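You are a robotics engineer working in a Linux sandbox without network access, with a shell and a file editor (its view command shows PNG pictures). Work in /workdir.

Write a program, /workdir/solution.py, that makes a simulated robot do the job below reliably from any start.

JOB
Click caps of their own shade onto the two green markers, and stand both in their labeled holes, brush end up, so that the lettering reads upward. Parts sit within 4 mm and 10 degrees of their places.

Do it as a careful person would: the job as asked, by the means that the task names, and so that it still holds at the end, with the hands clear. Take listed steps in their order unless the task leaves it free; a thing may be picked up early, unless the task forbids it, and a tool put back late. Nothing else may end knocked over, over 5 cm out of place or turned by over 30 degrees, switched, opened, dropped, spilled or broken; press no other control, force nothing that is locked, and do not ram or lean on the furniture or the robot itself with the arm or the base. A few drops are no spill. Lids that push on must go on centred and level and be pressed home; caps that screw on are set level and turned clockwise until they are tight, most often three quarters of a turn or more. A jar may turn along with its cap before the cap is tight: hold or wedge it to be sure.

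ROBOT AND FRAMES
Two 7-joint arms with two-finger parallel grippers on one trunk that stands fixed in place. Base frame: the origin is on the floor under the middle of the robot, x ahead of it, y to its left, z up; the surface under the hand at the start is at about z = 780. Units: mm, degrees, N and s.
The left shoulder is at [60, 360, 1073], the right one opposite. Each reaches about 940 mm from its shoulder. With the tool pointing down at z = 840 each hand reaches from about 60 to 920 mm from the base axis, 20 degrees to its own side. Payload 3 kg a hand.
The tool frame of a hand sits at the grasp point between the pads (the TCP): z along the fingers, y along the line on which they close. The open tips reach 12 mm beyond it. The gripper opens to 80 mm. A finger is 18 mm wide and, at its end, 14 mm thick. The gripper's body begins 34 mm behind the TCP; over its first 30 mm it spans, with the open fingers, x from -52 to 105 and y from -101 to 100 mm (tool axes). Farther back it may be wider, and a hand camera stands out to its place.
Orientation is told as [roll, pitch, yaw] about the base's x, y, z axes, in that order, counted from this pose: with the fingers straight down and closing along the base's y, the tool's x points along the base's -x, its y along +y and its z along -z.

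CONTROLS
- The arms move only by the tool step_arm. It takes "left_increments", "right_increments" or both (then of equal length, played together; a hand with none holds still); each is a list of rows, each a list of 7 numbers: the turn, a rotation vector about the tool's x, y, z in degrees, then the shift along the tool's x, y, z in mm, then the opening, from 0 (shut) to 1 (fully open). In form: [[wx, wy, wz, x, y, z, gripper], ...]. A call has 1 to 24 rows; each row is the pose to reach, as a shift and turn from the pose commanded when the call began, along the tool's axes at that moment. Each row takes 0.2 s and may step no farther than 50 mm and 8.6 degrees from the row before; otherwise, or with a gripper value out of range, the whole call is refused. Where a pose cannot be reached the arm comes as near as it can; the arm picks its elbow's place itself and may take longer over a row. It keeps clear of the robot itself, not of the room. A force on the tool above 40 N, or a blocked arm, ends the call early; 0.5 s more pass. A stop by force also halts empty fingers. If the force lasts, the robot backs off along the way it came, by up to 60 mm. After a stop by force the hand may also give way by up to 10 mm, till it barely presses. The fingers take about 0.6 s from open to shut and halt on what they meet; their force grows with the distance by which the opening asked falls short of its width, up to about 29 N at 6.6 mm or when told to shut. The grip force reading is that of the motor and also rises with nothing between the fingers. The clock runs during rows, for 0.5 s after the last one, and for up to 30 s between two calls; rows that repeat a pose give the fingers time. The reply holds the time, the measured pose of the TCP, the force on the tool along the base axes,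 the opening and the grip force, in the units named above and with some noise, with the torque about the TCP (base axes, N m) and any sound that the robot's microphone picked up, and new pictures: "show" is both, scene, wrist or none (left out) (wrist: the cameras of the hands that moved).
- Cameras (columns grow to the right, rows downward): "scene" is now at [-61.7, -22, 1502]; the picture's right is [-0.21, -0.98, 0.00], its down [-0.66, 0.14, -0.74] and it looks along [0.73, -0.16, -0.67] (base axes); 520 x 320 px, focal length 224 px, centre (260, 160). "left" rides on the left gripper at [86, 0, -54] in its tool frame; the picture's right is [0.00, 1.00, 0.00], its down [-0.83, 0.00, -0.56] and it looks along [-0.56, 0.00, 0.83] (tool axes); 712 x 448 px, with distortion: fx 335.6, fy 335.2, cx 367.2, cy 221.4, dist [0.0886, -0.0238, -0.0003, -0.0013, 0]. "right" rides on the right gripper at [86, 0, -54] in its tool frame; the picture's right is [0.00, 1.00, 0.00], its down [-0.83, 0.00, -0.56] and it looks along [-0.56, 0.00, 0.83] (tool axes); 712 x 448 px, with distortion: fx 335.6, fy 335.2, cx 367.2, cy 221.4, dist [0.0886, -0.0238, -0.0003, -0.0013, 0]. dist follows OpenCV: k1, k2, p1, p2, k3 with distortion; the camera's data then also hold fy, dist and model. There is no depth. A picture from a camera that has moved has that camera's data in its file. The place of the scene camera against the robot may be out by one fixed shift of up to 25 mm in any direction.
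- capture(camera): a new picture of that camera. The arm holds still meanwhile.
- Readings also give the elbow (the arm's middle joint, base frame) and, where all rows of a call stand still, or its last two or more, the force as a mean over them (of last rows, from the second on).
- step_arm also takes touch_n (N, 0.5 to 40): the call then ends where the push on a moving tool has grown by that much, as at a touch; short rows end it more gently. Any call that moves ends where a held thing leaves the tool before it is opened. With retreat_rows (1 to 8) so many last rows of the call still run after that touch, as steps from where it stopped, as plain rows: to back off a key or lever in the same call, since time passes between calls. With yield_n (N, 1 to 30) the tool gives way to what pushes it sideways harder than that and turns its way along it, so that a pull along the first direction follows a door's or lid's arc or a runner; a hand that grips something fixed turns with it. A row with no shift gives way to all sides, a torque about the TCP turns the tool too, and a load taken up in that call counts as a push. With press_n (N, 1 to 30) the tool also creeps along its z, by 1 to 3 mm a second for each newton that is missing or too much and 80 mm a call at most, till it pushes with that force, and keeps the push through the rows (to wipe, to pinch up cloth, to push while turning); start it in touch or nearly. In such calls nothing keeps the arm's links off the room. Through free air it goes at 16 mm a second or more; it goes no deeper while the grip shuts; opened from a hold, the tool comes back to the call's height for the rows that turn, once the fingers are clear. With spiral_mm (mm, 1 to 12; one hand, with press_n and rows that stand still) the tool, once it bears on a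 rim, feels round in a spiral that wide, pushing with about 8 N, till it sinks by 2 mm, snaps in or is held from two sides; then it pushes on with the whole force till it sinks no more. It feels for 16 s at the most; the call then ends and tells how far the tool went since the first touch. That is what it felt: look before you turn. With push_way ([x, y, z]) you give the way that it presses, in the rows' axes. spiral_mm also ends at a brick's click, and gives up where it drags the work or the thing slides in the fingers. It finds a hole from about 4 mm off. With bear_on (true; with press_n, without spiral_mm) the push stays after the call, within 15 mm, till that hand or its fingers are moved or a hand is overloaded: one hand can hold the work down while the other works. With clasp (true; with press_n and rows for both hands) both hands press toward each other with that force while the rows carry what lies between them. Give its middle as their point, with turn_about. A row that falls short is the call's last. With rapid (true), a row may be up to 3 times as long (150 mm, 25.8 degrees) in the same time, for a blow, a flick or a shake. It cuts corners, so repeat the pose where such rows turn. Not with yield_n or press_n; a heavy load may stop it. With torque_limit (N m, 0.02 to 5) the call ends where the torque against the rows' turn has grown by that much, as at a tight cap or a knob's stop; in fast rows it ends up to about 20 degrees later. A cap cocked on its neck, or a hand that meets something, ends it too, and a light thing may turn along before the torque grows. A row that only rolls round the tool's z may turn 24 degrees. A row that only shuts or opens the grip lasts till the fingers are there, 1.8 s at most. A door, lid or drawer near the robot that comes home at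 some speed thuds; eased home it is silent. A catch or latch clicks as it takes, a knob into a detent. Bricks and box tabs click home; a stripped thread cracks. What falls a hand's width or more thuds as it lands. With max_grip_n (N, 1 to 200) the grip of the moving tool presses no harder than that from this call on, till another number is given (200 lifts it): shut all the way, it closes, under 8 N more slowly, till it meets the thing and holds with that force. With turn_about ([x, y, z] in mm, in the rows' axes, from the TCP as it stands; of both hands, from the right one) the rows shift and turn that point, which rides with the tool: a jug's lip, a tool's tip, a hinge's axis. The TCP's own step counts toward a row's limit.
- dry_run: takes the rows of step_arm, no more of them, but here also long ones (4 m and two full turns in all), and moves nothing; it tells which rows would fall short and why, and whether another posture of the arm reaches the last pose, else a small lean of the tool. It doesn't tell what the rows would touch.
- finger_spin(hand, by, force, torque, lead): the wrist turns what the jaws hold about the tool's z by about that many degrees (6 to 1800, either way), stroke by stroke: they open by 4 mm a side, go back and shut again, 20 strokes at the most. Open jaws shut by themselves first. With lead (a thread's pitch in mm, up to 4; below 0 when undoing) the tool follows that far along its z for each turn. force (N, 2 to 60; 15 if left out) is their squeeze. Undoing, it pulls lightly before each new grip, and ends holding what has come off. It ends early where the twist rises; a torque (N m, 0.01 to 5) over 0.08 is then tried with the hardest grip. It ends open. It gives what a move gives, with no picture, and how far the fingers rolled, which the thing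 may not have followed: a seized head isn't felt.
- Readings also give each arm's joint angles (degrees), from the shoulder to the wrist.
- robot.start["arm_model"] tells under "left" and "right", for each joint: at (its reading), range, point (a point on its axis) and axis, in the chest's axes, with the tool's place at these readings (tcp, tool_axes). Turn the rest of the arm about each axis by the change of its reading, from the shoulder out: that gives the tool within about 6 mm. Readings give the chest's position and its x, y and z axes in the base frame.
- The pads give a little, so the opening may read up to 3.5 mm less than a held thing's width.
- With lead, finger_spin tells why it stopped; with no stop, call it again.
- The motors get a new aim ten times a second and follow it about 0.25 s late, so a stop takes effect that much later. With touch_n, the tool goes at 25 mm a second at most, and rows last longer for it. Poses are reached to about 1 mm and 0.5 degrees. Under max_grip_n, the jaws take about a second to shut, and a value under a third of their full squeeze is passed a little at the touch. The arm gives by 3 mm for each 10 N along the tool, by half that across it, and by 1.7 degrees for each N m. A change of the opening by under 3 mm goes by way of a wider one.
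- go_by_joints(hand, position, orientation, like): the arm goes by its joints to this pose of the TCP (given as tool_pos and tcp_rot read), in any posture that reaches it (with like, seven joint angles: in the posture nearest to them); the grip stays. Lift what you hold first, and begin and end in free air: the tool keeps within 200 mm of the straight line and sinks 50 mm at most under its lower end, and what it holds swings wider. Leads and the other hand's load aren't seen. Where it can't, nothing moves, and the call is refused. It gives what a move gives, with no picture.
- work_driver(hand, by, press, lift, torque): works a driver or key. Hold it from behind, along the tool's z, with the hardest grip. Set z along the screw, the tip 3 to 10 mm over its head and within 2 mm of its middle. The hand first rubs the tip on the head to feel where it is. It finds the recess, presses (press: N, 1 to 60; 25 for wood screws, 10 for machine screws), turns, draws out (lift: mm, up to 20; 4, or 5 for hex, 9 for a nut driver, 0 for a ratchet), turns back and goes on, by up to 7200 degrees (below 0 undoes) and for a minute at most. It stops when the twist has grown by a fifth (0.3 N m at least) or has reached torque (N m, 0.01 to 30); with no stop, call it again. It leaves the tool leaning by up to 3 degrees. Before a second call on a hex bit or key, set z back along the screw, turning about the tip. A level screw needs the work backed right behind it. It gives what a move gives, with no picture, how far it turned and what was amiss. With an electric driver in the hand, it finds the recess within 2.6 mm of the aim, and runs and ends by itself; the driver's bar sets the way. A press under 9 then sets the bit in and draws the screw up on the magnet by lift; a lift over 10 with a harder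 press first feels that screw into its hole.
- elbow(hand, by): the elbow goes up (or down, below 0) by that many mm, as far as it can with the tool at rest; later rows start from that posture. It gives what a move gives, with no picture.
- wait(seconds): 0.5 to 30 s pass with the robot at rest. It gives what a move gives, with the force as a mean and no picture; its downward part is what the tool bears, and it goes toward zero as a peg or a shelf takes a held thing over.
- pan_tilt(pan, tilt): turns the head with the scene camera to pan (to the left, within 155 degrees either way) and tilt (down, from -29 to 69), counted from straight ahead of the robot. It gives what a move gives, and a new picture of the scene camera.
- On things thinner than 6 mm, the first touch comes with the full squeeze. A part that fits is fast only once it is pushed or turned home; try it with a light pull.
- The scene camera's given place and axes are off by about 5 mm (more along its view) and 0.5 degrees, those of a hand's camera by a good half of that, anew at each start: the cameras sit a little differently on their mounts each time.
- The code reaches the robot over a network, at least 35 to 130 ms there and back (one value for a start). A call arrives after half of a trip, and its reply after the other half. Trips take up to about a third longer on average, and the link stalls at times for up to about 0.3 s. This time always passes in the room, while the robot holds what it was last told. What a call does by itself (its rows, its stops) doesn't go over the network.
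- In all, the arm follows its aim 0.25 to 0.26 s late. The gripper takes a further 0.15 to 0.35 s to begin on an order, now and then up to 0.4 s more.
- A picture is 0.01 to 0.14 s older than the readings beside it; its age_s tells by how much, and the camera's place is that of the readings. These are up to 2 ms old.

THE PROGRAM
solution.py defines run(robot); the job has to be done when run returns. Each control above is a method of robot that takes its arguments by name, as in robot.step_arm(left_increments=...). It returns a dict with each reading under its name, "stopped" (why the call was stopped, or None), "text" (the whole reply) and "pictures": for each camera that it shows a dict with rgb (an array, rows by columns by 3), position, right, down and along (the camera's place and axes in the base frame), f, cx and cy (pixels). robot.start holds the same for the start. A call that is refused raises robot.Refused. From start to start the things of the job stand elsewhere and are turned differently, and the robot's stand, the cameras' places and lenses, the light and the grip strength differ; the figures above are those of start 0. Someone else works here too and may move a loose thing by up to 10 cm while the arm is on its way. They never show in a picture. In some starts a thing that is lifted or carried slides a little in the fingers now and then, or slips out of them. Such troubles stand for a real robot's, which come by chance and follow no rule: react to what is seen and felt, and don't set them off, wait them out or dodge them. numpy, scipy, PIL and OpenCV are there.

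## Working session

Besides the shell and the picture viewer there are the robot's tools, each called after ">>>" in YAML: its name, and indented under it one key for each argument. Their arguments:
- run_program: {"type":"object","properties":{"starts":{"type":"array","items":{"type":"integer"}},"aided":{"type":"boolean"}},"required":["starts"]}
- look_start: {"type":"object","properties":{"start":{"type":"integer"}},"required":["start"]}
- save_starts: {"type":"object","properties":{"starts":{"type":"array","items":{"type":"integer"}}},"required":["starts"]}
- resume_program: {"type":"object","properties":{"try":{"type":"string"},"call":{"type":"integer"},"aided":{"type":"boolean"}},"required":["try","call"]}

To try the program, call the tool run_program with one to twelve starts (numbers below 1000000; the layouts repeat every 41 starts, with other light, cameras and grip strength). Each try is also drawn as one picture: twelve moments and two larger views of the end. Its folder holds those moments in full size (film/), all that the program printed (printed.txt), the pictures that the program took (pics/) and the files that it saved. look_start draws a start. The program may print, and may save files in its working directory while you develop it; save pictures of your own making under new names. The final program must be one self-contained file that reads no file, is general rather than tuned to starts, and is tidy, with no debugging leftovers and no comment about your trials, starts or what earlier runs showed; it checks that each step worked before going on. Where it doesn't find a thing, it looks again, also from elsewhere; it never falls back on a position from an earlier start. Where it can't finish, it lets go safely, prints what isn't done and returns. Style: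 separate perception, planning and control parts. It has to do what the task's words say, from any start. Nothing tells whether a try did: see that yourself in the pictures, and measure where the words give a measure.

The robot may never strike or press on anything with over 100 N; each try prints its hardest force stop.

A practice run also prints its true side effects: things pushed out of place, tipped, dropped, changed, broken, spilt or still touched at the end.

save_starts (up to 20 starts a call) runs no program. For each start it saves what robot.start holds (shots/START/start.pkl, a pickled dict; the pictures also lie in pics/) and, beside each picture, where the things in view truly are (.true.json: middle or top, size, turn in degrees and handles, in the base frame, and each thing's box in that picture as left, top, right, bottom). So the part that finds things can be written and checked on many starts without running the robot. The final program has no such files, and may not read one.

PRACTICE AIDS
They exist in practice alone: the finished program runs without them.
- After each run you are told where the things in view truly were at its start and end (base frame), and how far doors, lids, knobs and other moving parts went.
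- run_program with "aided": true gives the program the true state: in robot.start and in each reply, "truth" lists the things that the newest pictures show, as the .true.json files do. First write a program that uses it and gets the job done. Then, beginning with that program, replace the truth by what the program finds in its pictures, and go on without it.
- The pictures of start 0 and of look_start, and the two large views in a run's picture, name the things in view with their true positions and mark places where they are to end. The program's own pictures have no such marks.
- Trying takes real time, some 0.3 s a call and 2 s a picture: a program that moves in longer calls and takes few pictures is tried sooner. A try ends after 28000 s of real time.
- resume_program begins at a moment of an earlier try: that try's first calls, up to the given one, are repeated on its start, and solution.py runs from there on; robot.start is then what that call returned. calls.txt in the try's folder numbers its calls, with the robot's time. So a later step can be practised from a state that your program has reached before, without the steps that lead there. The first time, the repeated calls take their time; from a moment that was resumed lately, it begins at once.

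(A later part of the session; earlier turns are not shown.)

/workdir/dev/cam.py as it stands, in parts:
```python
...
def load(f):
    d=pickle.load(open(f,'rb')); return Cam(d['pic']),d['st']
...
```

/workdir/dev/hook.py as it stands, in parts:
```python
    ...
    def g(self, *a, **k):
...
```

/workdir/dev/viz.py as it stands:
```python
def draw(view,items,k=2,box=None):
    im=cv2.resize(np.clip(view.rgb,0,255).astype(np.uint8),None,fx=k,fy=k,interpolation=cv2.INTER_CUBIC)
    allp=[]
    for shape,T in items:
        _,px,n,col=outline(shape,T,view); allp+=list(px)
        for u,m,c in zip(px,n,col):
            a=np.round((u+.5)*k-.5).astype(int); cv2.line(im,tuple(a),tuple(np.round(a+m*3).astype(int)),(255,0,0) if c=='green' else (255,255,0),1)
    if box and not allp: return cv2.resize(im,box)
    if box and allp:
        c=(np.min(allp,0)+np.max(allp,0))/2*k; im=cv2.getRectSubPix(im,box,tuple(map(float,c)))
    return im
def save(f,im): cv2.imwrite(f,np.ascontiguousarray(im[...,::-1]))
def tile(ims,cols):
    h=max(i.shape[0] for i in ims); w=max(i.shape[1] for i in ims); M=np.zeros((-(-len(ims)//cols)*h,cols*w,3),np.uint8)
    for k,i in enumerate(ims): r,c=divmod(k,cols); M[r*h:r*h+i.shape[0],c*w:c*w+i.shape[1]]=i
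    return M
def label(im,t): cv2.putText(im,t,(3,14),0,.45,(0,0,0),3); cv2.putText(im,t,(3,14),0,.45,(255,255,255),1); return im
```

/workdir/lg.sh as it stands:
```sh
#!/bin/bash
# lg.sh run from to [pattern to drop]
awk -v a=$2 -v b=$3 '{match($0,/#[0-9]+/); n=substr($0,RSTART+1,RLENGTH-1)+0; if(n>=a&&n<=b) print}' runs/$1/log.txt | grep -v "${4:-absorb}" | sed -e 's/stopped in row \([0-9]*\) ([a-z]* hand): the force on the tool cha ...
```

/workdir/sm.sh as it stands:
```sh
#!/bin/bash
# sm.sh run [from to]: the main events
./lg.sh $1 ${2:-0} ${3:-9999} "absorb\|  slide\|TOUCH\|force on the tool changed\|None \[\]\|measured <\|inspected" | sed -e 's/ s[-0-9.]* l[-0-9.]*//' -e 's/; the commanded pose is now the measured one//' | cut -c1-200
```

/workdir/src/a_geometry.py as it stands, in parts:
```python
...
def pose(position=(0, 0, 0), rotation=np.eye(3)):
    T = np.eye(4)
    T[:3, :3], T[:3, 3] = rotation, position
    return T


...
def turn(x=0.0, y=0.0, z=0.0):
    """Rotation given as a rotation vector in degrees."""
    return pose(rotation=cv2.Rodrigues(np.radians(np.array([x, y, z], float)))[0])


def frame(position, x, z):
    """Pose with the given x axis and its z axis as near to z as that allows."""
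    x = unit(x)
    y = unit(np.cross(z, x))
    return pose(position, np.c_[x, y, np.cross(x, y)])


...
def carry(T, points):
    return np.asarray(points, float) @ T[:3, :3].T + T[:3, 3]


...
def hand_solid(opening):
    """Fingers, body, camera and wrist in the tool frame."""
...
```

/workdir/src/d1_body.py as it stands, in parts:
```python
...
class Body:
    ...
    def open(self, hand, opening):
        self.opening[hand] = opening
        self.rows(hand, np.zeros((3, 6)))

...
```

>>> run_program:
  starts: [101,102,103,107,109,113,114,116,118,128,129,132]
  aided: false

```text
start 101: the program ran to its end; ended at 659 s after 346 calls; force stops 0; side effects: none; picture: runs/033_start101/film.png
truly, at the start (base frame, mm): light green marker middle [630.0, -324.0, 790.0], turned 154.0 degrees; dark green marker middle [771.0, -22.0, 786.0], turned -126.0 degrees; light green brush tip cap middle [742.0, -68.0, 787.0], turned 42.0 degrees; light green fine tip cap middle [733.0, 76.0, 787.0], turned 67.0 degrees; dark green brush tip cap middle [645.0, -5.0, 797.0], turned -90.0 degrees; wooden marker stand middle [660.0, 112.0, 803.0], turned -90.0 degrees; stamp scrubber middle [675.0, 240.0, 786.0], turned -88.0 degrees; stamp cleaner spray middle [680.0, 375.0, 830.0], turned -90.0 degrees; turtle card strip middle [652.0, -204.0, 784.0]; grid paper pad middle [655.0, -238.0, 782.0], turned -96.0 degrees; dark green fine tip cap middle [709.0, 22.0, 787.0], turned 54.0 degrees; flower stamp middle [800.0, 225.0, 789.0], turned -100.0 degrees; star stamp middle [795.0, 305.0, 789.0], turned -70.0 degrees; thanks stamp middle [795.0, 135.0, 789.0], turned -82.0 degrees; gift box lid middle [675.0, 540.0, 816.0], turned -84.0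 degrees
truly, at the end (base frame, mm): light green marker middle [660.0, 93.0, 884.0], turned -180.0 degrees; dark green marker middle [660.0, 132.0, 884.0], turned 179.0 degrees; light green brush tip cap middle [660.0, 93.0, 931.0], turned 0.0 degrees; dark green brush tip cap middle [660.0, 132.0, 931.0], turned 0.0 degrees; stamp cleaner spray middle [680.0, 375.0, 830.0], turned -90.0 degrees; gift box lid middle [675.0, 540.0, 816.0], turned -84.0 degrees; gift box middle [675.0, 540.0, 800.0], turned -84.0 degrees; white card panel middle [698.0, -495.0, 780.0]; grid paper pad middle [655.0, -238.0, 782.0], turned -96.0 degrees; stamp scrubber middle [675.0, 240.0, 786.0], turned -88.0 degrees; turtle card strip middle [652.0, -204.0, 784.0]; green card strip middle [690.0, -610.0, 780.0]; star stamp middle [795.0, 305.0, 789.0], turned -70.0 degrees; dark green fine tip cap middle [660.0, 132.0, 807.0], turned -1.0 degrees; wooden marker stand middle [660.0, 112.0, 803.0], turned -90.0 degrees; flower stamp middle [800.0, 225.0, 789.0], turned -100.0 degrees
truly, parts that move: stamp press lid turns from 0 (shut) to 178 (open) degrees: -0 at the start, -0 to -0 on the way, -0 at the end; turtle stamp case lid turns from 0 (shut) to 178 (open) degrees: -0 at the start, -0 to -0 on the way, -0 at the end; spray button slides from 0 (shut) to 6 (open) mm: -0 at the start, -0 to -0 on the way, -0 at the end; square punch lever turns from 0 (shut) to 20 (open) degrees: -0 at the start, -0 to -0 on the way, -0 at the end; square punch ram slides from 0 (shut) to 8 (open) mm: -0 at the start, -0 to -0 on the way, -0 at the end

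start 102: the program ran to its end; ended at 703 s after 370 calls; force stops 0; side effects: none; picture: runs/033_start102/film.png
truly, at the start (base frame, mm): light green marker middle [629.0, -232.0, 790.0], turned 148.0 degrees; dark green marker middle [709.0, 84.0, 786.0], turned -120.0 degrees; light green brush tip cap middle [769.0, 11.0, 787.0], turned 35.0 degrees; light green fine tip cap middle [702.0, 170.0, 787.0], turned 77.0 degrees; dark green brush tip cap middle [581.0, 88.0, 797.0], turned -84.0 degrees; spray button middle [630.0, 475.0, 892.0], slid to -0.0 (shut 0.0, open 6.0); turtle card strip middle [665.0, -115.0, 784.0]; grid paper pad middle [664.0, -149.0, 782.0], turned -102.0 degrees; wooden marker stand middle [610.0, 212.0, 803.0], turned -90.0 degrees; stamp cleaner spray middle [630.0, 475.0, 830.0], turned -90.0 degrees; stamp scrubber middle [625.0, 340.0, 786.0], turned -88.0 degrees; flower stamp middle [750.0, 325.0, 789.0], turned -100.0 degrees; thanks stamp middle [745.0, 235.0, 789.0], turned -82.0 degrees; star stamp middle [745.0, 405.0, 789.0], turned -70.0 degrees; dark green fine tip cap middle [642.0, 121.0, 787.0], turned 60.0 degrees; white card panel middle [648.0, -395.0, 780.0]
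truly, at the end (base frame, mm): light green marker middle [610.0, 193.0, 884.0], turned -180.0 degrees; dark green marker middle [610.0, 233.0, 884.0], turned -180.0 degrees; light green brush tip cap middle [610.0, 193.0, 931.0], turned 0.0 degrees; dark green brush tip cap middle [610.0, 233.0, 931.0], turned 0.0 degrees; stamp cleaner spray middle [630.0, 475.0, 830.0], turned -90.0 degrees; stamp scrubber middle [625.0, 340.0, 786.0], turned -88.0 degrees; white card panel middle [648.0, -395.0, 780.0]; green card strip middle [640.0, -510.0, 780.0]; dark green fine tip cap middle [610.0, 233.0, 807.0], turned 0.0 degrees; gift box lid middle [625.0, 640.0, 816.0], turned -84.0 degrees; wooden marker stand middle [610.0, 212.0, 803.0], turned -90.0 degrees; gift box middle [625.0, 640.0, 800.0], turned -84.0 degrees; star stamp middle [745.0, 405.0, 789.0], turned -70.0 degrees; dotted embossing plate middle [625.0, -675.0, 783.0], turned -88.0 degrees; flower stamp middle [750.0, 325.0, 789.0], turned -100.0 degrees; grid paper pad middle [664.0, -149.0, 782.0], turned -102.0 degrees
truly, parts that move: spray button slides from 0 (shut) to 6 (open) mm: -0 at the start, -0 to -0 on the way, -0 at the end; turtle stamp case lid turns from 0 (shut) to 178 (open) degrees: -0 at the start, -0 to -0 on the way, -0 at the end; square punch lever turns from 0 (shut) to 20 (open) degrees: -0 at the start, -0 to -0 on the way, -0 at the end; square punch ram slides from 0 (shut) to 8 (open) mm: -0 at the start, -0 to -0 on the way, -0 at the end
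Setback: something slipped out of the left hand

start 103: the program ran to its end; ended at 644 s after 352 calls; force stops 0; side effects: none; picture: runs/033_start103/film.png
truly, at the start (base frame, mm): light green marker middle [635.0, -200.0, 790.0], turned 145.0 degrees; dark green marker middle [778.0, 85.0, 786.0], turned -120.0 degrees; light green brush tip cap middle [788.0, 35.0, 787.0], turned 32.0 degrees; light green fine tip cap middle [795.0, 125.0, 787.0], turned 43.0 degrees; dark green brush tip cap middle [650.0, 90.0, 797.0], turned -84.0 degrees; grid paper pad middle [674.0, -119.0, 782.0], turned -105.0 degrees; turtle card strip middle [677.0, -85.0, 784.0]; spray button middle [680.0, 475.0, 892.0], slid to -0.0 (shut 0.0, open 6.0); wooden marker stand middle [660.0, 212.0, 803.0], turned -90.0 degrees; white card panel middle [698.0, -395.0, 780.0]; stamp scrubber middle [675.0, 340.0, 786.0], turned -88.0 degrees; stamp cleaner spray middle [680.0, 475.0, 830.0], turned -90.0 degrees; dark green fine tip cap middle [711.0, 123.0, 787.0], turned 60.0 degrees; thanks stamp middle [795.0, 235.0, 789.0], turned -82.0 degrees; turtle stamp middle [894.0, -29.0, 789.0], turned -40.0 degrees; flower stamp middle [800.0, 325.0, 789.0], turned -100.0 degrees
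truly, at the end (base frame, mm): light green marker middle [661.0, 193.0, 884.0], turned -179.0 degrees; dark green marker middle [661.0, 232.0, 884.0], turned -179.0 degrees; light green brush tip cap middle [661.0, 193.0, 931.0], turned 0.0 degrees; dark green brush tip cap middle [661.0, 232.0, 931.0], turned 0.0 degrees; stamp cleaner spray middle [680.0, 475.0, 830.0], turned -90.0 degrees; stamp scrubber middle [675.0, 340.0, 786.0], turned -88.0 degrees; white card panel middle [698.0, -395.0, 780.0]; green card strip middle [690.0, -510.0, 780.0]; dark green fine tip cap middle [661.0, 232.0, 807.0], turned 1.0 degrees; gift box lid middle [675.0, 640.0, 816.0], turned -84.0 degrees; wooden marker stand middle [660.0, 212.0, 803.0], turned -90.0 degrees; gift box middle [675.0, 640.0, 800.0], turned -84.0 degrees; star stamp middle [795.0, 405.0, 789.0], turned -70.0 degrees; dotted embossing plate middle [675.0, -675.0, 783.0], turned -88.0 degrees; flower stamp middle [800.0, 325.0, 789.0], turned -100.0 degrees; grid paper pad middle [674.0, -119.0, 782.0], turned -105.0 degrees
truly, parts that move: spray button slides from 0 (shut) to 6 (open) mm: -0 at the start, -0 to -0 on the way, -0 at the end; square punch lever turns from 0 (shut) to 20 (open) degrees: -0 at the start, -0 to -0 on the way, -0 at the end; turtle stamp case lid turns from 0 (shut) to 178 (open) degrees: -0 at the start, -0 to -0 on the way, -0 at the end; square punch ram slides from 0 (shut) to 8 (open) mm: -0 at the start, -0 to -0 on the way, -0 at the end

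start 107: the program ran to its end; ended at 819 s after 406 calls; force stops 0; side effects: none; picture: runs/033_start107/film.png
truly, at the start (base frame, mm): light green marker middle [743.0, -123.0, 790.0], turned 177.0 degrees; dark green marker middle [831.0, 187.0, 786.0], turned -128.0 degrees; light green brush tip cap middle [745.0, 156.0, 787.0], turned 65.0 degrees; light green fine tip cap middle [873.0, 193.0, 787.0], turned 48.0 degrees; dark green brush tip cap middle [706.0, 208.0, 797.0], turned -92.0 degrees; wooden marker stand middle [710.0, 312.0, 803.0], turned -90.0 degrees; stamp scrubber middle [725.0, 440.0, 786.0], turned -88.0 degrees; dark green fine tip cap middle [770.0, 233.0, 787.0], turned 52.0 degrees; spray button middle [730.0, 575.0, 892.0], slid to -0.0 (shut 0.0, open 6.0); grid paper pad middle [732.0, -34.0, 782.0], turned -73.0 degrees; turtle card strip middle [717.0, -4.0, 784.0]; stamp cleaner spray middle [730.0, 575.0, 830.0], turned -90.0 degrees; white card panel middle [748.0, -295.0, 780.0]; thanks stamp middle [845.0, 335.0, 789.0], turned -82.0 degrees; flower stamp middle [850.0, 425.0, 789.0], turned -100.0 degrees
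truly, at the end (base frame, mm): light green marker middle [709.0, 292.0, 884.0], turned 180.0 degrees; dark green marker middle [710.0, 331.0, 884.0], turned 180.0 degrees; light green brush tip cap middle [709.0, 292.0, 931.0], turned 0.0 degrees; dark green brush tip cap middle [710.0, 331.0, 931.0], turned 0.0 degrees; stamp cleaner spray middle [730.0, 575.0, 830.0], turned -90.0 degrees; green card strip middle [740.0, -410.0, 780.0]; stamp scrubber middle [725.0, 440.0, 786.0], turned -88.0 degrees; dotted embossing plate middle [725.0, -575.0, 783.0], turned -88.0 degrees; white card panel middle [748.0, -295.0, 780.0]; dark green fine tip cap middle [710.0, 331.0, 807.0], turned 0.0 degrees; gift box lid middle [725.0, 740.0, 816.0], turned -84.0 degrees; wooden marker stand middle [710.0, 312.0, 803.0], turned -90.0 degrees; gift box middle [725.0, 740.0, 800.0], turned -84.0 degrees; star stamp middle [845.0, 505.0, 789.0], turned -70.0 degrees; flower stamp middle [850.0, 425.0, 789.0], turned -100.0 degrees; small white card middle [860.0, -565.0, 780.0]
truly, parts that move: spray button slides from 0 (shut) to 6 (open) mm: -0 at the start, -0 to -0 on the way, -0 at the end; turtle stamp case lid turns from 0 (shut) to 178 (open) degrees: -0 at the start, -0 to -0 on the way, -0 at the end; square punch lever turns from 0 (shut) to 20 (open) degrees: -0 at the start, -0 to -0 on the way, -0 at the end; embossing machine crank turns from 0 (shut) to 360 (open) degrees: -0 at the start, -0 to -0 on the way, -0 at the end; square punch ram slides from 0 (shut) to 8 (open) mm: -0 at the start, -0 to -0 on the way, -0 at the end

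start 109: the program ran to its end; ended at 657 s after 352 calls; force stops 0; side effects: none; picture: runs/033_start109/film.png
truly, at the start (base frame, mm): light green marker middle [598.0, -145.0, 790.0], turned 172.0 degrees; dark green marker middle [660.0, 184.0, 786.0], turned -123.0 degrees; light green brush tip cap middle [627.0, 133.0, 787.0], turned 60.0 degrees; light green fine tip cap middle [683.0, 137.0, 787.0], turned 53.0 degrees; dark green brush tip cap middle [533.0, 196.0, 797.0], turned -88.0 degrees; wooden marker stand middle [560.0, 312.0, 803.0], turned -90.0 degrees; stamp scrubber middle [575.0, 440.0, 786.0], turned -88.0 degrees; spray button middle [580.0, 575.0, 892.0], slid to -0.0 (shut 0.0, open 6.0); dark green fine tip cap middle [596.0, 226.0, 787.0], turned 57.0 degrees; stamp cleaner spray middle [580.0, 575.0, 830.0], turned -90.0 degrees; turtle card strip middle [583.0, -24.0, 784.0]; grid paper pad middle [596.0, -55.0, 782.0], turned -78.0 degrees; thanks stamp middle [695.0, 335.0, 789.0], turned -82.0 degrees; flower stamp middle [700.0, 425.0, 789.0], turned -100.0 degrees; star stamp middle [695.0, 505.0, 789.0], turned -70.0 degrees
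truly, at the end (base frame, mm): light green marker middle [561.0, 293.0, 884.0], turned 179.0 degrees; dark green marker middle [560.0, 333.0, 884.0], turned 178.0 degrees; light green brush tip cap middle [561.0, 293.0, 931.0], turned -1.0 degrees; dark green brush tip cap middle [560.0, 333.0, 931.0], turned -1.0 degrees; stamp cleaner spray middle [580.0, 575.0, 830.0], turned -90.0 degrees; green card strip middle [590.0, -410.0, 780.0]; stamp scrubber middle [575.0, 440.0, 786.0], turned -88.0 degrees; dotted embossing plate middle [575.0, -575.0, 783.0], turned -88.0 degrees; white card panel middle [598.0, -295.0, 780.0]; dark green fine tip cap middle [560.0, 333.0, 807.0], turned -2.0 degrees; gift box lid middle [575.0, 740.0, 816.0], turned -84.0 degrees; wooden marker stand middle [560.0, 312.0, 803.0], turned -90.0 degrees; gift box middle [575.0, 740.0, 800.0], turned -84.0 degrees; star stamp middle [695.0, 505.0, 789.0], turned -70.0 degrees; flower stamp middle [700.0, 425.0, 789.0], turned -100.0 degrees; small white card middle [710.0, -565.0, 780.0]
truly, parts that move: spray button slides from 0 (shut) to 6 (open) mm: -0 at the start, -0 to -0 on the way, -0 at the end; square punch lever turns from 0 (shut) to 20 (open) degrees: -0 at the start, -0 to -0 on the way, -0 at the end; turtle stamp case lid turns from 0 (shut) to 178 (open) degrees: -0 at the start, -0 to -0 on the way, -0 at the end; square punch ram slides from 0 (shut) to 8 (open) mm: -0 at the start, -0 to -0 on the way, -0 at the end

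start 113: the program ran to its end; ended at 875 s after 457 calls; force stops 0; side effects: none; picture: runs/033_start113/film.png
truly, at the start (base frame, mm): light green marker middle [684.0, -338.0, 790.0], turned 171.0 degrees; dark green marker middle [771.0, -22.0, 786.0], turned -126.0 degrees; light green brush tip cap middle [716.0, -60.0, 787.0], turned 59.0 degrees; light green fine tip cap middle [838.0, 67.0, 787.0], turned 67.0 degrees; dark green brush tip cap middle [645.0, -5.0, 797.0], turned -90.0 degrees; spray button middle [680.0, 375.0, 892.0], slid to -0.0 (shut 0.0, open 6.0); wooden marker stand middle [660.0, 112.0, 803.0], turned -90.0 degrees; turtle card strip middle [671.0, -217.0, 784.0]; stamp scrubber middle [675.0, 240.0, 786.0], turned -88.0 degrees; grid paper pad middle [683.0, -248.0, 782.0], turned -79.0 degrees; stamp cleaner spray middle [680.0, 375.0, 830.0], turned -90.0 degrees; dark green fine tip cap middle [709.0, 22.0, 787.0], turned 54.0 degrees; thanks stamp middle [795.0, 135.0, 789.0], turned -82.0 degrees; flower stamp middle [800.0, 225.0, 789.0], turned -100.0 degrees; star stamp middle [795.0, 305.0, 789.0], turned -70.0 degrees; white card panel middle [698.0, -495.0, 780.0]
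truly, at the end (base frame, mm): light green marker middle [660.0, 92.0, 884.0], turned -176.0 degrees; dark green marker middle [659.0, 132.0, 884.0], turned 175.0 degrees; dark green brush tip cap middle [659.0, 132.0, 931.0], turned -5.0 degrees; stamp cleaner spray middle [680.0, 375.0, 830.0], turned -90.0 degrees; gift box lid middle [675.0, 540.0, 816.0], turned -84.0 degrees; gift box middle [675.0, 540.0, 800.0], turned -84.0 degrees; white card panel middle [698.0, -495.0, 780.0]; stamp scrubber middle [675.0, 240.0, 786.0], turned -88.0 degrees; grid paper pad middle [682.0, -248.0, 782.0], turned -79.0 degrees; turtle card strip middle [670.0, -217.0, 784.0]; green card strip middle [690.0, -610.0, 780.0]; star stamp middle [795.0, 305.0, 789.0], turned -70.0 degrees; dark green fine tip cap middle [659.0, 132.0, 807.0], turned -5.0 degrees; wooden marker stand middle [660.0, 112.0, 803.0], turned -90.0 degrees; flower stamp middle [800.0, 225.0, 789.0], turned -100.0 degrees; square punch ram middle [878.0, -500.0, 814.0], slid to -0.0 (shut 0.0, open 8.0)
truly, parts that move: spray button slides from 0 (shut) to 6 (open) mm: -0 at the start, -0 to -0 on the way, -0 at the end; turtle stamp case lid turns from 0 (shut) to 178 (open) degrees: -0 at the start, -0 to -0 on the way, -0 at the end; square punch ram slides from 0 (shut) to 8 (open) mm: -0 at the start, -0 to -0 on the way, -0 at the end; square punch lever turns from 0 (shut) to 20 (open) degrees: -0 at the start, -0 to -0 on the way, -0 at the end; stamp press lid turns from 0 (shut) to 178 (open) degrees: -0 at the start, -0 to -0 on the way, -0 at the end
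Setback: something slipped out of the left hand
Setback: something slipped out of the left hand
Setback: the cap does not stay on this end

start 114: the program ran to its end; ended at 636 s after 340 calls; force stops 0; side effects: none; picture: runs/033_start114/film.png
truly, at the start (base frame, mm): light green marker middle [572.0, -218.0, 790.0], turned 171.0 degrees; dark green marker middle [672.0, 78.0, 786.0], turned -126.0 degrees; light green brush tip cap middle [606.0, 60.0, 787.0], turned 58.0 degrees; light green fine tip cap middle [721.0, 133.0, 787.0], turned 69.0 degrees; dark green brush tip cap middle [545.0, 95.0, 797.0], turned -90.0 degrees; spray button middle [580.0, 475.0, 892.0], slid to -0.0 (shut 0.0, open 6.0); wooden marker stand middle [560.0, 212.0, 803.0], turned -90.0 degrees; flower stamp middle [700.0, 325.0, 789.0], turned -100.0 degrees; stamp scrubber middle [575.0, 340.0, 786.0], turned -88.0 degrees; thanks stamp middle [695.0, 235.0, 789.0], turned -82.0 degrees; stamp cleaner spray middle [580.0, 475.0, 830.0], turned -90.0 degrees; star stamp middle [695.0, 405.0, 789.0], turned -70.0 degrees; grid paper pad middle [571.0, -128.0, 782.0], turned -79.0 degrees; turtle card strip middle [559.0, -97.0, 784.0]; dark green fine tip cap middle [609.0, 122.0, 787.0], turned 54.0 degrees; gold ink pad lid middle [820.0, 325.0, 794.0], turned -93.0 degrees
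truly, at the end (base frame, mm): light green marker middle [561.0, 193.0, 884.0], turned -180.0 degrees; dark green marker middle [560.0, 233.0, 884.0], turned 175.0 degrees; light green brush tip cap middle [561.0, 193.0, 931.0], turned 0.0 degrees; dark green brush tip cap middle [560.0, 233.0, 931.0], turned -4.0 degrees; stamp cleaner spray middle [580.0, 475.0, 830.0], turned -90.0 degrees; stamp scrubber middle [575.0, 340.0, 786.0], turned -88.0 degrees; white card panel middle [598.0, -395.0, 780.0]; green card strip middle [590.0, -510.0, 780.0]; dark green fine tip cap middle [560.0, 233.0, 807.0], turned -5.0 degrees; gift box lid middle [575.0, 640.0, 816.0], turned -84.0 degrees; wooden marker stand middle [560.0, 212.0, 803.0], turned -90.0 degrees; gift box middle [575.0, 640.0, 800.0], turned -84.0 degrees; star stamp middle [695.0, 405.0, 789.0], turned -70.0 degrees; dotted embossing plate middle [575.0, -675.0, 783.0], turned -88.0 degrees; flower stamp middle [700.0, 325.0, 789.0], turned -100.0 degrees; grid paper pad middle [571.0, -128.0, 782.0], turned -79.0 degrees
truly, parts that move: spray button slides from 0 (shut) to 6 (open) mm: -0 at the start, -0 to -0 on the way, -0 at the end; square punch ram slides from 0 (shut) to 8 (open) mm: -0 at the start, -0 to -0 on the way, -0 at the end; square punch lever turns from 0 (shut) to 20 (open) degrees: -0 at the start, -0 to -0 on the way, -0 at the end; embossing machine crank turns from 0 (shut) to 360 (open) degrees: -0 at the start, -0 to -0 on the way, -0 at the end; turtle stamp case lid turns from 0 (shut) to 178 (open) degrees: -0 at the start, -0 to -0 on the way, -0 at the end

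start 116: the program ran to its end; ended at 764 s after 422 calls; force stops 0; side effects: none; picture: runs/033_start116/film.png
truly, at the start (base frame, mm): light green marker middle [566.0, -171.0, 790.0], turned 144.0 degrees; dark green marker middle [671.0, 78.0, 786.0], turned -126.0 degrees; light green brush tip cap middle [720.0, 63.0, 787.0], turned 32.0 degrees; light green fine tip cap middle [652.0, 169.0, 787.0], turned 89.0 degrees; dark green brush tip cap middle [545.0, 95.0, 797.0], turned -90.0 degrees; spray button middle [580.0, 475.0, 892.0], slid to -0.0 (shut 0.0, open 6.0); stamp cleaner spray middle [580.0, 475.0, 830.0], turned -90.0 degrees; wooden marker stand middle [560.0, 212.0, 803.0], turned -90.0 degrees; stamp scrubber middle [575.0, 340.0, 786.0], turned -88.0 degrees; grid paper pad middle [606.0, -90.0, 782.0], turned -106.0 degrees; turtle card strip middle [609.0, -56.0, 784.0]; flower stamp middle [700.0, 325.0, 789.0], turned -100.0 degrees; star stamp middle [695.0, 405.0, 789.0], turned -70.0 degrees; thanks stamp middle [695.0, 235.0, 789.0], turned -82.0 degrees; dark green fine tip cap middle [609.0, 122.0, 787.0], turned 54.0 degrees; turtle stamp middle [794.0, -29.0, 789.0], turned -40.0 degrees
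truly, at the end (base frame, mm): light green marker middle [559.0, 192.0, 884.0], turned 180.0 degrees; dark green marker middle [559.0, 233.0, 884.0], turned 180.0 degrees; light green brush tip cap middle [559.0, 192.0, 931.0], turned 0.0 degrees; dark green brush tip cap middle [559.0, 233.0, 931.0], turned 90.0 degrees; stamp cleaner spray middle [580.0, 475.0, 830.0], turned -90.0 degrees; stamp scrubber middle [575.0, 340.0, 786.0], turned -88.0 degrees; white card panel middle [598.0, -395.0, 780.0]; green card strip middle [590.0, -510.0, 780.0]; dark green fine tip cap middle [559.0, 233.0, 807.0], turned 0.0 degrees; gift box lid middle [575.0, 640.0, 816.0], turned -84.0 degrees; wooden marker stand middle [560.0, 212.0, 803.0], turned -90.0 degrees; gift box middle [575.0, 640.0, 800.0], turned -84.0 degrees; star stamp middle [695.0, 405.0, 789.0], turned -70.0 degrees; dotted embossing plate middle [575.0, -675.0, 783.0], turned -88.0 degrees; flower stamp middle [700.0, 325.0, 789.0], turned -100.0 degrees; thanks stamp middle [695.0, 235.0, 789.0], turned -82.0 degrees
truly, parts that move: spray button slides from 0 (shut) to 6 (open) mm: -0 at the start, -0 to -0 on the way, -0 at the end; turtle stamp case lid turns from 0 (shut) to 178 (open) degrees: -0 at the start, -0 to -0 on the way, -0 at the end; square punch lever turns from 0 (shut) to 20 (open) degrees: -0 at the start, -0 to -0 on the way, -0 at the end; square punch ram slides from 0 (shut) to 8 (open) mm: -0 at the start, -0 to -0 on the way, -0 at the end
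Setback: something slipped out of the right hand
Setback: the right hand was stopped: stopped in row 9 (right hand): the arm was blocked; the commanded pose is now the measured one

start 118: the program ran to its end; ended at 696 s after 363 calls; force stops 0; side effects: none; picture: runs/033_start118/film.png
truly, at the start (base frame, mm): light green marker middle [643.0, -288.0, 790.0], turned 159.0 degrees; dark green marker middle [760.0, 28.0, 786.0], turned -120.0 degrees; light green brush tip cap middle [731.0, -23.0, 787.0], turned 47.0 degrees; light green fine tip cap middle [802.0, 97.0, 787.0], turned 79.0 degrees; dark green brush tip cap middle [633.0, 33.0, 797.0], turned -85.0 degrees; spray button middle [680.0, 425.0, 892.0], slid to -0.0 (shut 0.0, open 6.0); wooden marker stand middle [660.0, 162.0, 803.0], turned -90.0 degrees; stamp scrubber middle [675.0, 290.0, 786.0], turned -88.0 degrees; grid paper pad middle [660.0, -200.0, 782.0], turned -91.0 degrees; turtle card strip middle [655.0, -167.0, 784.0]; stamp cleaner spray middle [680.0, 425.0, 830.0], turned -90.0 degrees; dark green fine tip cap middle [694.0, 66.0, 787.0], turned 60.0 degrees; thanks stamp middle [795.0, 185.0, 789.0], turned -82.0 degrees; flower stamp middle [800.0, 275.0, 789.0], turned -100.0 degrees; star stamp middle [795.0, 355.0, 789.0], turned -70.0 degrees; white card panel middle [698.0, -445.0, 780.0]
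truly, at the end (base frame, mm): light green marker middle [660.0, 142.0, 884.0], turned 180.0 degrees; dark green marker middle [660.0, 182.0, 884.0], turned 176.0 degrees; light green brush tip cap middle [660.0, 142.0, 931.0], turned 0.0 degrees; dark green brush tip cap middle [660.0, 182.0, 931.0], turned -4.0 degrees; stamp cleaner spray middle [680.0, 425.0, 830.0], turned -90.0 degrees; white card panel middle [698.0, -445.0, 780.0]; gift box lid middle [675.0, 590.0, 816.0], turned -84.0 degrees; stamp scrubber middle [675.0, 290.0, 786.0], turned -88.0 degrees; gift box middle [675.0, 590.0, 800.0], turned -84.0 degrees; green card strip middle [690.0, -560.0, 780.0]; dark green fine tip cap middle [660.0, 182.0, 807.0], turned -4.0 degrees; grid paper pad middle [660.0, -200.0, 782.0], turned -91.0 degrees; wooden marker stand middle [660.0, 162.0, 803.0], turned -90.0 degrees; star stamp middle [795.0, 355.0, 789.0], turned -70.0 degrees; turtle card strip middle [655.0, -167.0, 784.0]; flower stamp middle [800.0, 275.0, 789.0], turned -100.0 degrees
truly, parts that move: spray button slides from 0 (shut) to 6 (open) mm: -0 at the start, -0 to -0 on the way, -0 at the end; turtle stamp case lid turns from 0 (shut) to 178 (open) degrees: -0 at the start, -0 to -0 on the way, -0 at the end; square punch ram slides from 0 (shut) to 8 (open) mm: -0 at the start, -0 to -0 on the way, -0 at the end; square punch lever turns from 0 (shut) to 20 (open) degrees: -0 at the start, -0 to -0 on the way, -0 at the end

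start 128: the program ran to its end; ended at 622 s after 342 calls; force stops 0; side effects: none; picture: runs/033_start128/film.png
truly, at the start (base frame, mm): light green marker middle [626.0, -296.0, 790.0], turned 157.0 degrees; dark green marker middle [661.0, -13.0, 786.0], turned -127.0 degrees; light green brush tip cap middle [723.0, -33.0, 787.0], turned 45.0 degrees; light green fine tip cap middle [720.0, 47.0, 787.0], turned 84.0 degrees; dark green brush tip cap middle [535.0, 8.0, 797.0], turned -92.0 degrees; spray button middle [580.0, 375.0, 892.0], slid to -0.0 (shut 0.0, open 6.0); grid paper pad middle [646.0, -208.0, 782.0], turned -92.0 degrees; turtle card strip middle [642.0, -175.0, 784.0]; wooden marker stand middle [560.0, 112.0, 803.0], turned -90.0 degrees; stamp scrubber middle [575.0, 240.0, 786.0], turned -88.0 degrees; stamp cleaner spray middle [580.0, 375.0, 830.0], turned -90.0 degrees; turtle stamp middle [794.0, -129.0, 789.0], turned -40.0 degrees; turtle stamp case lid middle [839.0, -279.0, 794.0], turned to -0.0 degrees (shut 0.0, open 178.0); flower stamp middle [700.0, 225.0, 789.0], turned -100.0 degrees; dark green fine tip cap middle [600.0, 33.0, 787.0], turned 53.0 degrees; thanks stamp middle [695.0, 135.0, 789.0], turned -82.0 degrees
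truly, at the end (base frame, mm): light green marker middle [560.0, 92.0, 884.0], turned -180.0 degrees; dark green marker middle [561.0, 132.0, 884.0], turned -176.0 degrees; light green brush tip cap middle [560.0, 92.0, 931.0], turned 0.0 degrees; dark green brush tip cap middle [561.0, 132.0, 931.0], turned 4.0 degrees; stamp cleaner spray middle [580.0, 375.0, 830.0], turned -90.0 degrees; gift box lid middle [575.0, 540.0, 816.0], turned -84.0 degrees; gift box middle [575.0, 540.0, 800.0], turned -84.0 degrees; white card panel middle [598.0, -495.0, 780.0]; stamp scrubber middle [575.0, 240.0, 786.0], turned -88.0 degrees; green card strip middle [590.0, -610.0, 780.0]; star stamp middle [695.0, 305.0, 789.0], turned -70.0 degrees; dark green fine tip cap middle [561.0, 132.0, 807.0], turned 4.0 degrees; grid paper pad middle [646.0, -208.0, 782.0], turned -92.0 degrees; wooden marker stand middle [560.0, 112.0, 803.0], turned -90.0 degrees; turtle card strip middle [642.0, -175.0, 784.0]; flower stamp middle [700.0, 225.0, 789.0], turned -100.0 degrees
truly, parts that move: spray button slides from 0 (shut) to 6 (open) mm: -0 at the start, -0 to -0 on the way, -0 at the end; turtle stamp case lid turns from 0 (shut) to 178 (open) degrees: -0 at the start, -0 to -0 on the way, -0 at the end; stamp press lid turns from 0 (shut) to 178 (open) degrees: -0 at the start, -0 to -0 on the way, -0 at the end; square punch lever turns from 0 (shut) to 20 (open) degrees: -0 at the start, -0 to -0 on the way, -0 at the end; square punch ram slides from 0 (shut) to 8 (open) mm: -0 at the start, -0 to -0 on the way, -0 at the end

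start 129: the program ran to its end; ended at 688 s after 356 calls; force stops 0; side effects: none; picture: runs/033_start129/film.png
truly, at the start (base frame, mm): light green marker middle [503.0, -214.0, 790.0], turned 143.0 degrees; dark green marker middle [616.0, 91.0, 786.0], turned -122.0 degrees; light green brush tip cap middle [662.0, 16.0, 787.0], turned 31.0 degrees; light green fine tip cap middle [539.0, 47.0, 787.0], turned 79.0 degrees; spray button middle [530.0, 475.0, 892.0], slid to -0.0 (shut 0.0, open 6.0); wooden marker stand middle [510.0, 212.0, 803.0], turned -90.0 degrees; thanks stamp middle [645.0, 235.0, 789.0], turned -82.0 degrees; flower stamp middle [650.0, 325.0, 789.0], turned -100.0 degrees; stamp scrubber middle [525.0, 340.0, 786.0], turned -88.0 degrees; grid paper pad middle [544.0, -134.0, 782.0], turned -107.0 degrees; turtle stamp case lid middle [789.0, -179.0, 794.0], turned to -0.0 degrees (shut 0.0, open 178.0); turtle card strip middle [548.0, -101.0, 784.0]; turtle stamp case middle [789.0, -174.0, 784.0], turned -92.0 degrees; star stamp middle [645.0, 405.0, 789.0], turned -70.0 degrees; dark green fine tip cap middle [551.0, 131.0, 787.0], turned 58.0 degrees; stamp cleaner spray middle [530.0, 475.0, 830.0], turned -90.0 degrees
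truly, at the end (base frame, mm): light green marker middle [510.0, 192.0, 884.0], turned -180.0 degrees; dark green marker middle [509.0, 232.0, 884.0], turned -180.0 degrees; light green brush tip cap middle [510.0, 192.0, 931.0], turned 0.0 degrees; dark green brush tip cap middle [509.0, 232.0, 931.0], turned 0.0 degrees; stamp cleaner spray middle [530.0, 475.0, 830.0], turned -90.0 degrees; stamp scrubber middle [525.0, 340.0, 786.0], turned -88.0 degrees; white card panel middle [548.0, -395.0, 780.0]; green card strip middle [540.0, -510.0, 780.0]; dark green fine tip cap middle [509.0, 232.0, 807.0], turned 0.0 degrees; gift box lid middle [525.0, 640.0, 816.0], turned -84.0 degrees; wooden marker stand middle [510.0, 212.0, 803.0], turned -90.0 degrees; gift box middle [525.0, 640.0, 800.0], turned -84.0 degrees; star stamp middle [645.0, 405.0, 789.0], turned -70.0 degrees; dotted embossing plate middle [525.0, -675.0, 783.0], turned -88.0 degrees; flower stamp middle [650.0, 325.0, 789.0], turned -100.0 degrees; grid paper pad middle [544.0, -134.0, 782.0], turned -107.0 degrees
truly, parts that move: spray button slides from 0 (shut) to 6 (open) mm: -0 at the start, -0 to -0 on the way, -0 at the end; turtle stamp case lid turns from 0 (shut) to 178 (open) degrees: -0 at the start, -0 to -0 on the way, -0 at the end; square punch lever turns from 0 (shut) to 20 (open) degrees: -0 at the start, -0 to -0 on the way, -0 at the end; square punch ram slides from 0 (shut) to 8 (open) mm: -0 at the start, -0 to -0 on the way, -0 at the end; embossing machine crank turns from 0 (shut) to 360 (open) degrees: -0 at the start, -0 to -0 on the way, -0 at the end; stamp press lid turns from 0 (shut) to 178 (open) degrees: -0 at the start, -0 to -0 on the way, -0 at the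 end

start 132: the program ran to its end; ended at 677 s after 368 calls; force stops 0; side effects: none; picture: runs/033_start132/film.png
truly, at the start (base frame, mm): light green marker middle [487.0, -183.0, 790.0], turned 174.0 degrees; dark green marker middle [622.0, 128.0, 786.0], turned -126.0 degrees; light green brush tip cap middle [505.0, 97.0, 787.0], turned 62.0 degrees; light green fine tip cap middle [572.0, 239.0, 787.0], turned 87.0 degrees; dark green brush tip cap middle [495.0, 145.0, 797.0], turned -90.0 degrees; spray button middle [530.0, 525.0, 892.0], slid to -0.0 (shut 0.0, open 6.0); stamp cleaner spray middle [530.0, 525.0, 830.0], turned -90.0 degrees; stamp scrubber middle [525.0, 390.0, 786.0], turned -88.0 degrees; flower stamp middle [650.0, 375.0, 789.0], turned -100.0 degrees; star stamp middle [645.0, 455.0, 789.0], turned -70.0 degrees; turtle stamp case lid middle [789.0, -129.0, 794.0], turned to -0.0 degrees (shut 0.0, open 178.0); grid paper pad middle [481.0, -93.0, 782.0], turned -76.0 degrees; wooden marker stand middle [510.0, 262.0, 803.0], turned -90.0 degrees; turtle card strip middle [468.0, -62.0, 784.0]; turtle stamp case middle [789.0, -124.0, 784.0], turned -92.0 degrees; turtle stamp middle [744.0, 21.0, 789.0], turned -40.0 degrees
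truly, at the end (base frame, mm): light green marker middle [511.0, 243.0, 884.0], turned -176.0 degrees; dark green marker middle [510.0, 282.0, 884.0], turned -179.0 degrees; light green brush tip cap middle [511.0, 243.0, 931.0], turned 4.0 degrees; dark green brush tip cap middle [510.0, 282.0, 931.0], turned -89.0 degrees; stamp cleaner spray middle [530.0, 525.0, 830.0], turned -90.0 degrees; stamp scrubber middle [525.0, 390.0, 786.0], turned -88.0 degrees; green card strip middle [540.0, -460.0, 780.0]; white card panel middle [548.0, -345.0, 780.0]; dark green fine tip cap middle [510.0, 282.0, 807.0], turned 1.0 degrees; gift box lid middle [525.0, 690.0, 816.0], turned -84.0 degrees; wooden marker stand middle [510.0, 262.0, 803.0], turned -90.0 degrees; gift box middle [525.0, 690.0, 800.0], turned -84.0 degrees; dotted embossing plate middle [525.0, -625.0, 783.0], turned -88.0 degrees; star stamp middle [645.0, 455.0, 789.0], turned -70.0 degrees; flower stamp middle [650.0, 375.0, 789.0], turned -100.0 degrees; thanks stamp middle [645.0, 285.0, 789.0], turned -82.0 degrees
truly, parts that move: spray button slides from 0 (shut) to 6 (open) mm: -0 at the start, -0 to -0 on the way, -0 at the end; turtle stamp case lid turns from 0 (shut) to 178 (open) degrees: -0 at the start, -0 to -0 on the way, -0 at the end; square punch ram slides from 0 (shut) to 8 (open) mm: -0 at the start, -0 to -0 on the way, -0 at the end; square punch lever turns from 0 (shut) to 20 (open) degrees: -0 at the start, -0 to -0 on the way, -0 at the end
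```

```bash
cd /workdir; ./sm.sh 033_start116 | grep -B9 -A8 "arm was blocked" | cut -c1-260 | head -30; grep -l "arm was blocked" runs/*/log.txt
```

```text
[106s #44] meeting cost 18.9 holder [509. 15.2 980.4] [ 0. 0. -1.] capper [509. -37.8 973.6] [ 0. 1. -0.] z [193.9 138.6 139.1 162.3 162.8 193.6 193.6]
[138s #64] slipped at ('right', array([ 509.1, -145.5, 973.5]), array([403.7, -37.9, 941. ])) front [419. 211.9 780. ]
[138s #64] !! SETBACK in measure_loads something slipped out of the right hand
[148s #73] pick right <dark cap [440.2 -9.4 786.8] h30 c[]> cap
[187s #90] picked <dark cap [440.4 -10.3 863. ] h-151 up0.01 c[] grip[-0.2 -0. 7.3] a-0.7 b0.0> 12.4
[187s #90] click left
[187s #90] meeting cost 19.0 holder [509. -21.2 986. ] [-0. -1. 0.] capper [509. -35.4 943.1] [ 0. 1. -0.] z [127.4 162.2 162.6 267.2 267. 126.6 163.1]
[223s #115] fit_held dark marker [18.3 0. 6.9] a-179.9 b-0.0 -> s0.79 [15.1 0. 18.6] a-151.3 b-0.2>
[223s #115] fit_held dark cap [-0.2 -0. 7.3] a-0.7 b0.0 -> s0.99 [ 0.1 -0.1 8.2] a0.4 b0.1>
[229s #116] step_arm right [509.7, -24.2, 909.8] F [0.1, 0.1, 0.5] w 12.4 stopped in row 9 (right hand): the arm was blocked ['the right wrist leant on something, up to 29 N']
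[229s #116] !! SETBACK in click the right hand was stopped: stopped in row 9 (right hand): the arm was blocked
[229s #116] click left
[229s #116] meeting cost 27.5 holder [ 536.7 -19. 1023.9] [ 0.3 -0.9 0.3] capper [508.9 -36.3 995.9] [0. 1. 0.] z [189.8 170.1 259.3 248.4 337.6 190.1 215.9]
[232s #117] go_by_joints left [503.6, 32.3, 979.1] F [-0.3, -0.1, -0.3] w 12.5 None ['the right wrist leant on something, up to 4 N']
[270s #146] fit_held dark marker [15.1 0. 18.6] a-151.3 b-0.2 -> s0.86 [12.6 0.1 20.5] a-145.0 b-0.1>
[270s #146] fit_held dark cap [ 0.1 -0.1 8.2] a0.4 b0.1 -> s1.00 [ 0.1 -0.1 8.1] a0.6 b0.0>
[293s #160] step_arm right [508.0, -32.8, 995.3] F [-2.4, -0.7, -2.1] w 12.4 None ['heard: snap']
[293s #160] pushed -0/0 0/1 -0/1 0/0 0/0 0/1 1/1 1/1 -0/0 0/1 1/1 -1/0 -3/1
[298s #164] pull 4.3
runs/033_start116/log.txt
```

```bash
cd /workdir; python3 - <<'P'
import glob,re,numpy as np
A=[]
for f in sorted(glob.glob('runs/0[23]*/log.txt')):
    L=open(f).read().split('\n'); prev=None
    for i,l in enumerate(L):
        if 'fit_held' in l and 'fit_held' in L[i+1]:
            d=[]
            for x in (l,L[i+1]):
                a=re.findall(r'grip\[(.*?)\] a(\S+) ',x); g=[np.array(q[0].split(),float) for q in a]
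                d+=[abs((float(a[1][1])-float(a[0][1])+180)%360-180),np.linalg.norm(g[1]-g[0])]
            A.append(d)
A=np.array(A); t=A[:,0]+A[:,2]; print(len(A),np.percentile(t,[50,75,90,95,98,100]).round(1),[(k,(t>k).mean().round(2)) for k in (6,8,10,12,15)],np.percentile(A[:,1]+A[:,3],[50,90,98,100]).round(1))
P
grep -h "leant\|struck\|bumped\|rubbed" runs/02[5-9]*/log.txt runs/03*/log.txt | cut -c1-200 | head; grep -n "" runs/033_start116/calls.txt | sed -n '114,118p' | cut -c1-100; python3 - <<'P'
exec(open('/workdir/dev/load.py').read())
T=pose((509.7,-24.2,909.8),(turn(x=29)@frame((0,0,0),[0,0,1],[0,1,0]))[:3,:3]); print(T[:3,2],carry(T,hand_solid(12).points)[:,2].min())
P
```

```text
207 [ 1.3  2.2  5.6  8.1 10.8 29.7] [(6, np.float64(0.09)), (8, np.float64(0.05)), (10, np.float64(0.04)), (12, np.float64(0.02)), (15, np.float64(0.01))] [ 1.9  4.7  8.5 13.1]
[764s #361]      go_by_joints right [586.3, -6.9, 1065.6] F [-5.5, -3.2, -3.9] w 12.7 None ['the left forearm leant on something, up to 7 N']
[766s #362]      step_arm left [754.2, 78.9, 922.4] F [0.6, 1.3, -0.1] w 13.3 None ['the left forearm leant on something, up to 7 N']
[229s #116]      step_arm right [509.7, -24.2, 909.8] F [0.1, 0.1, 0.5] w 12.4 stopped in row 9 (right hand): the arm was blocked; the commanded pose is now the measured one ['the right wrist leant on
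[232s #117]      go_by_joints left [503.6, 32.3, 979.1] F [-0.3, -0.1, -0.3] w 12.5 None ['the right wrist leant on something, up to 4 N']
114:114 220.3 s capture
115:115 222.6 s step_arm
116:116 228.8 s step_arm
117:117 232.0 s go_by_joints
118:118 233.8 s go_by_joints
[0.  0.9 0.5] 743.1173701671671
```

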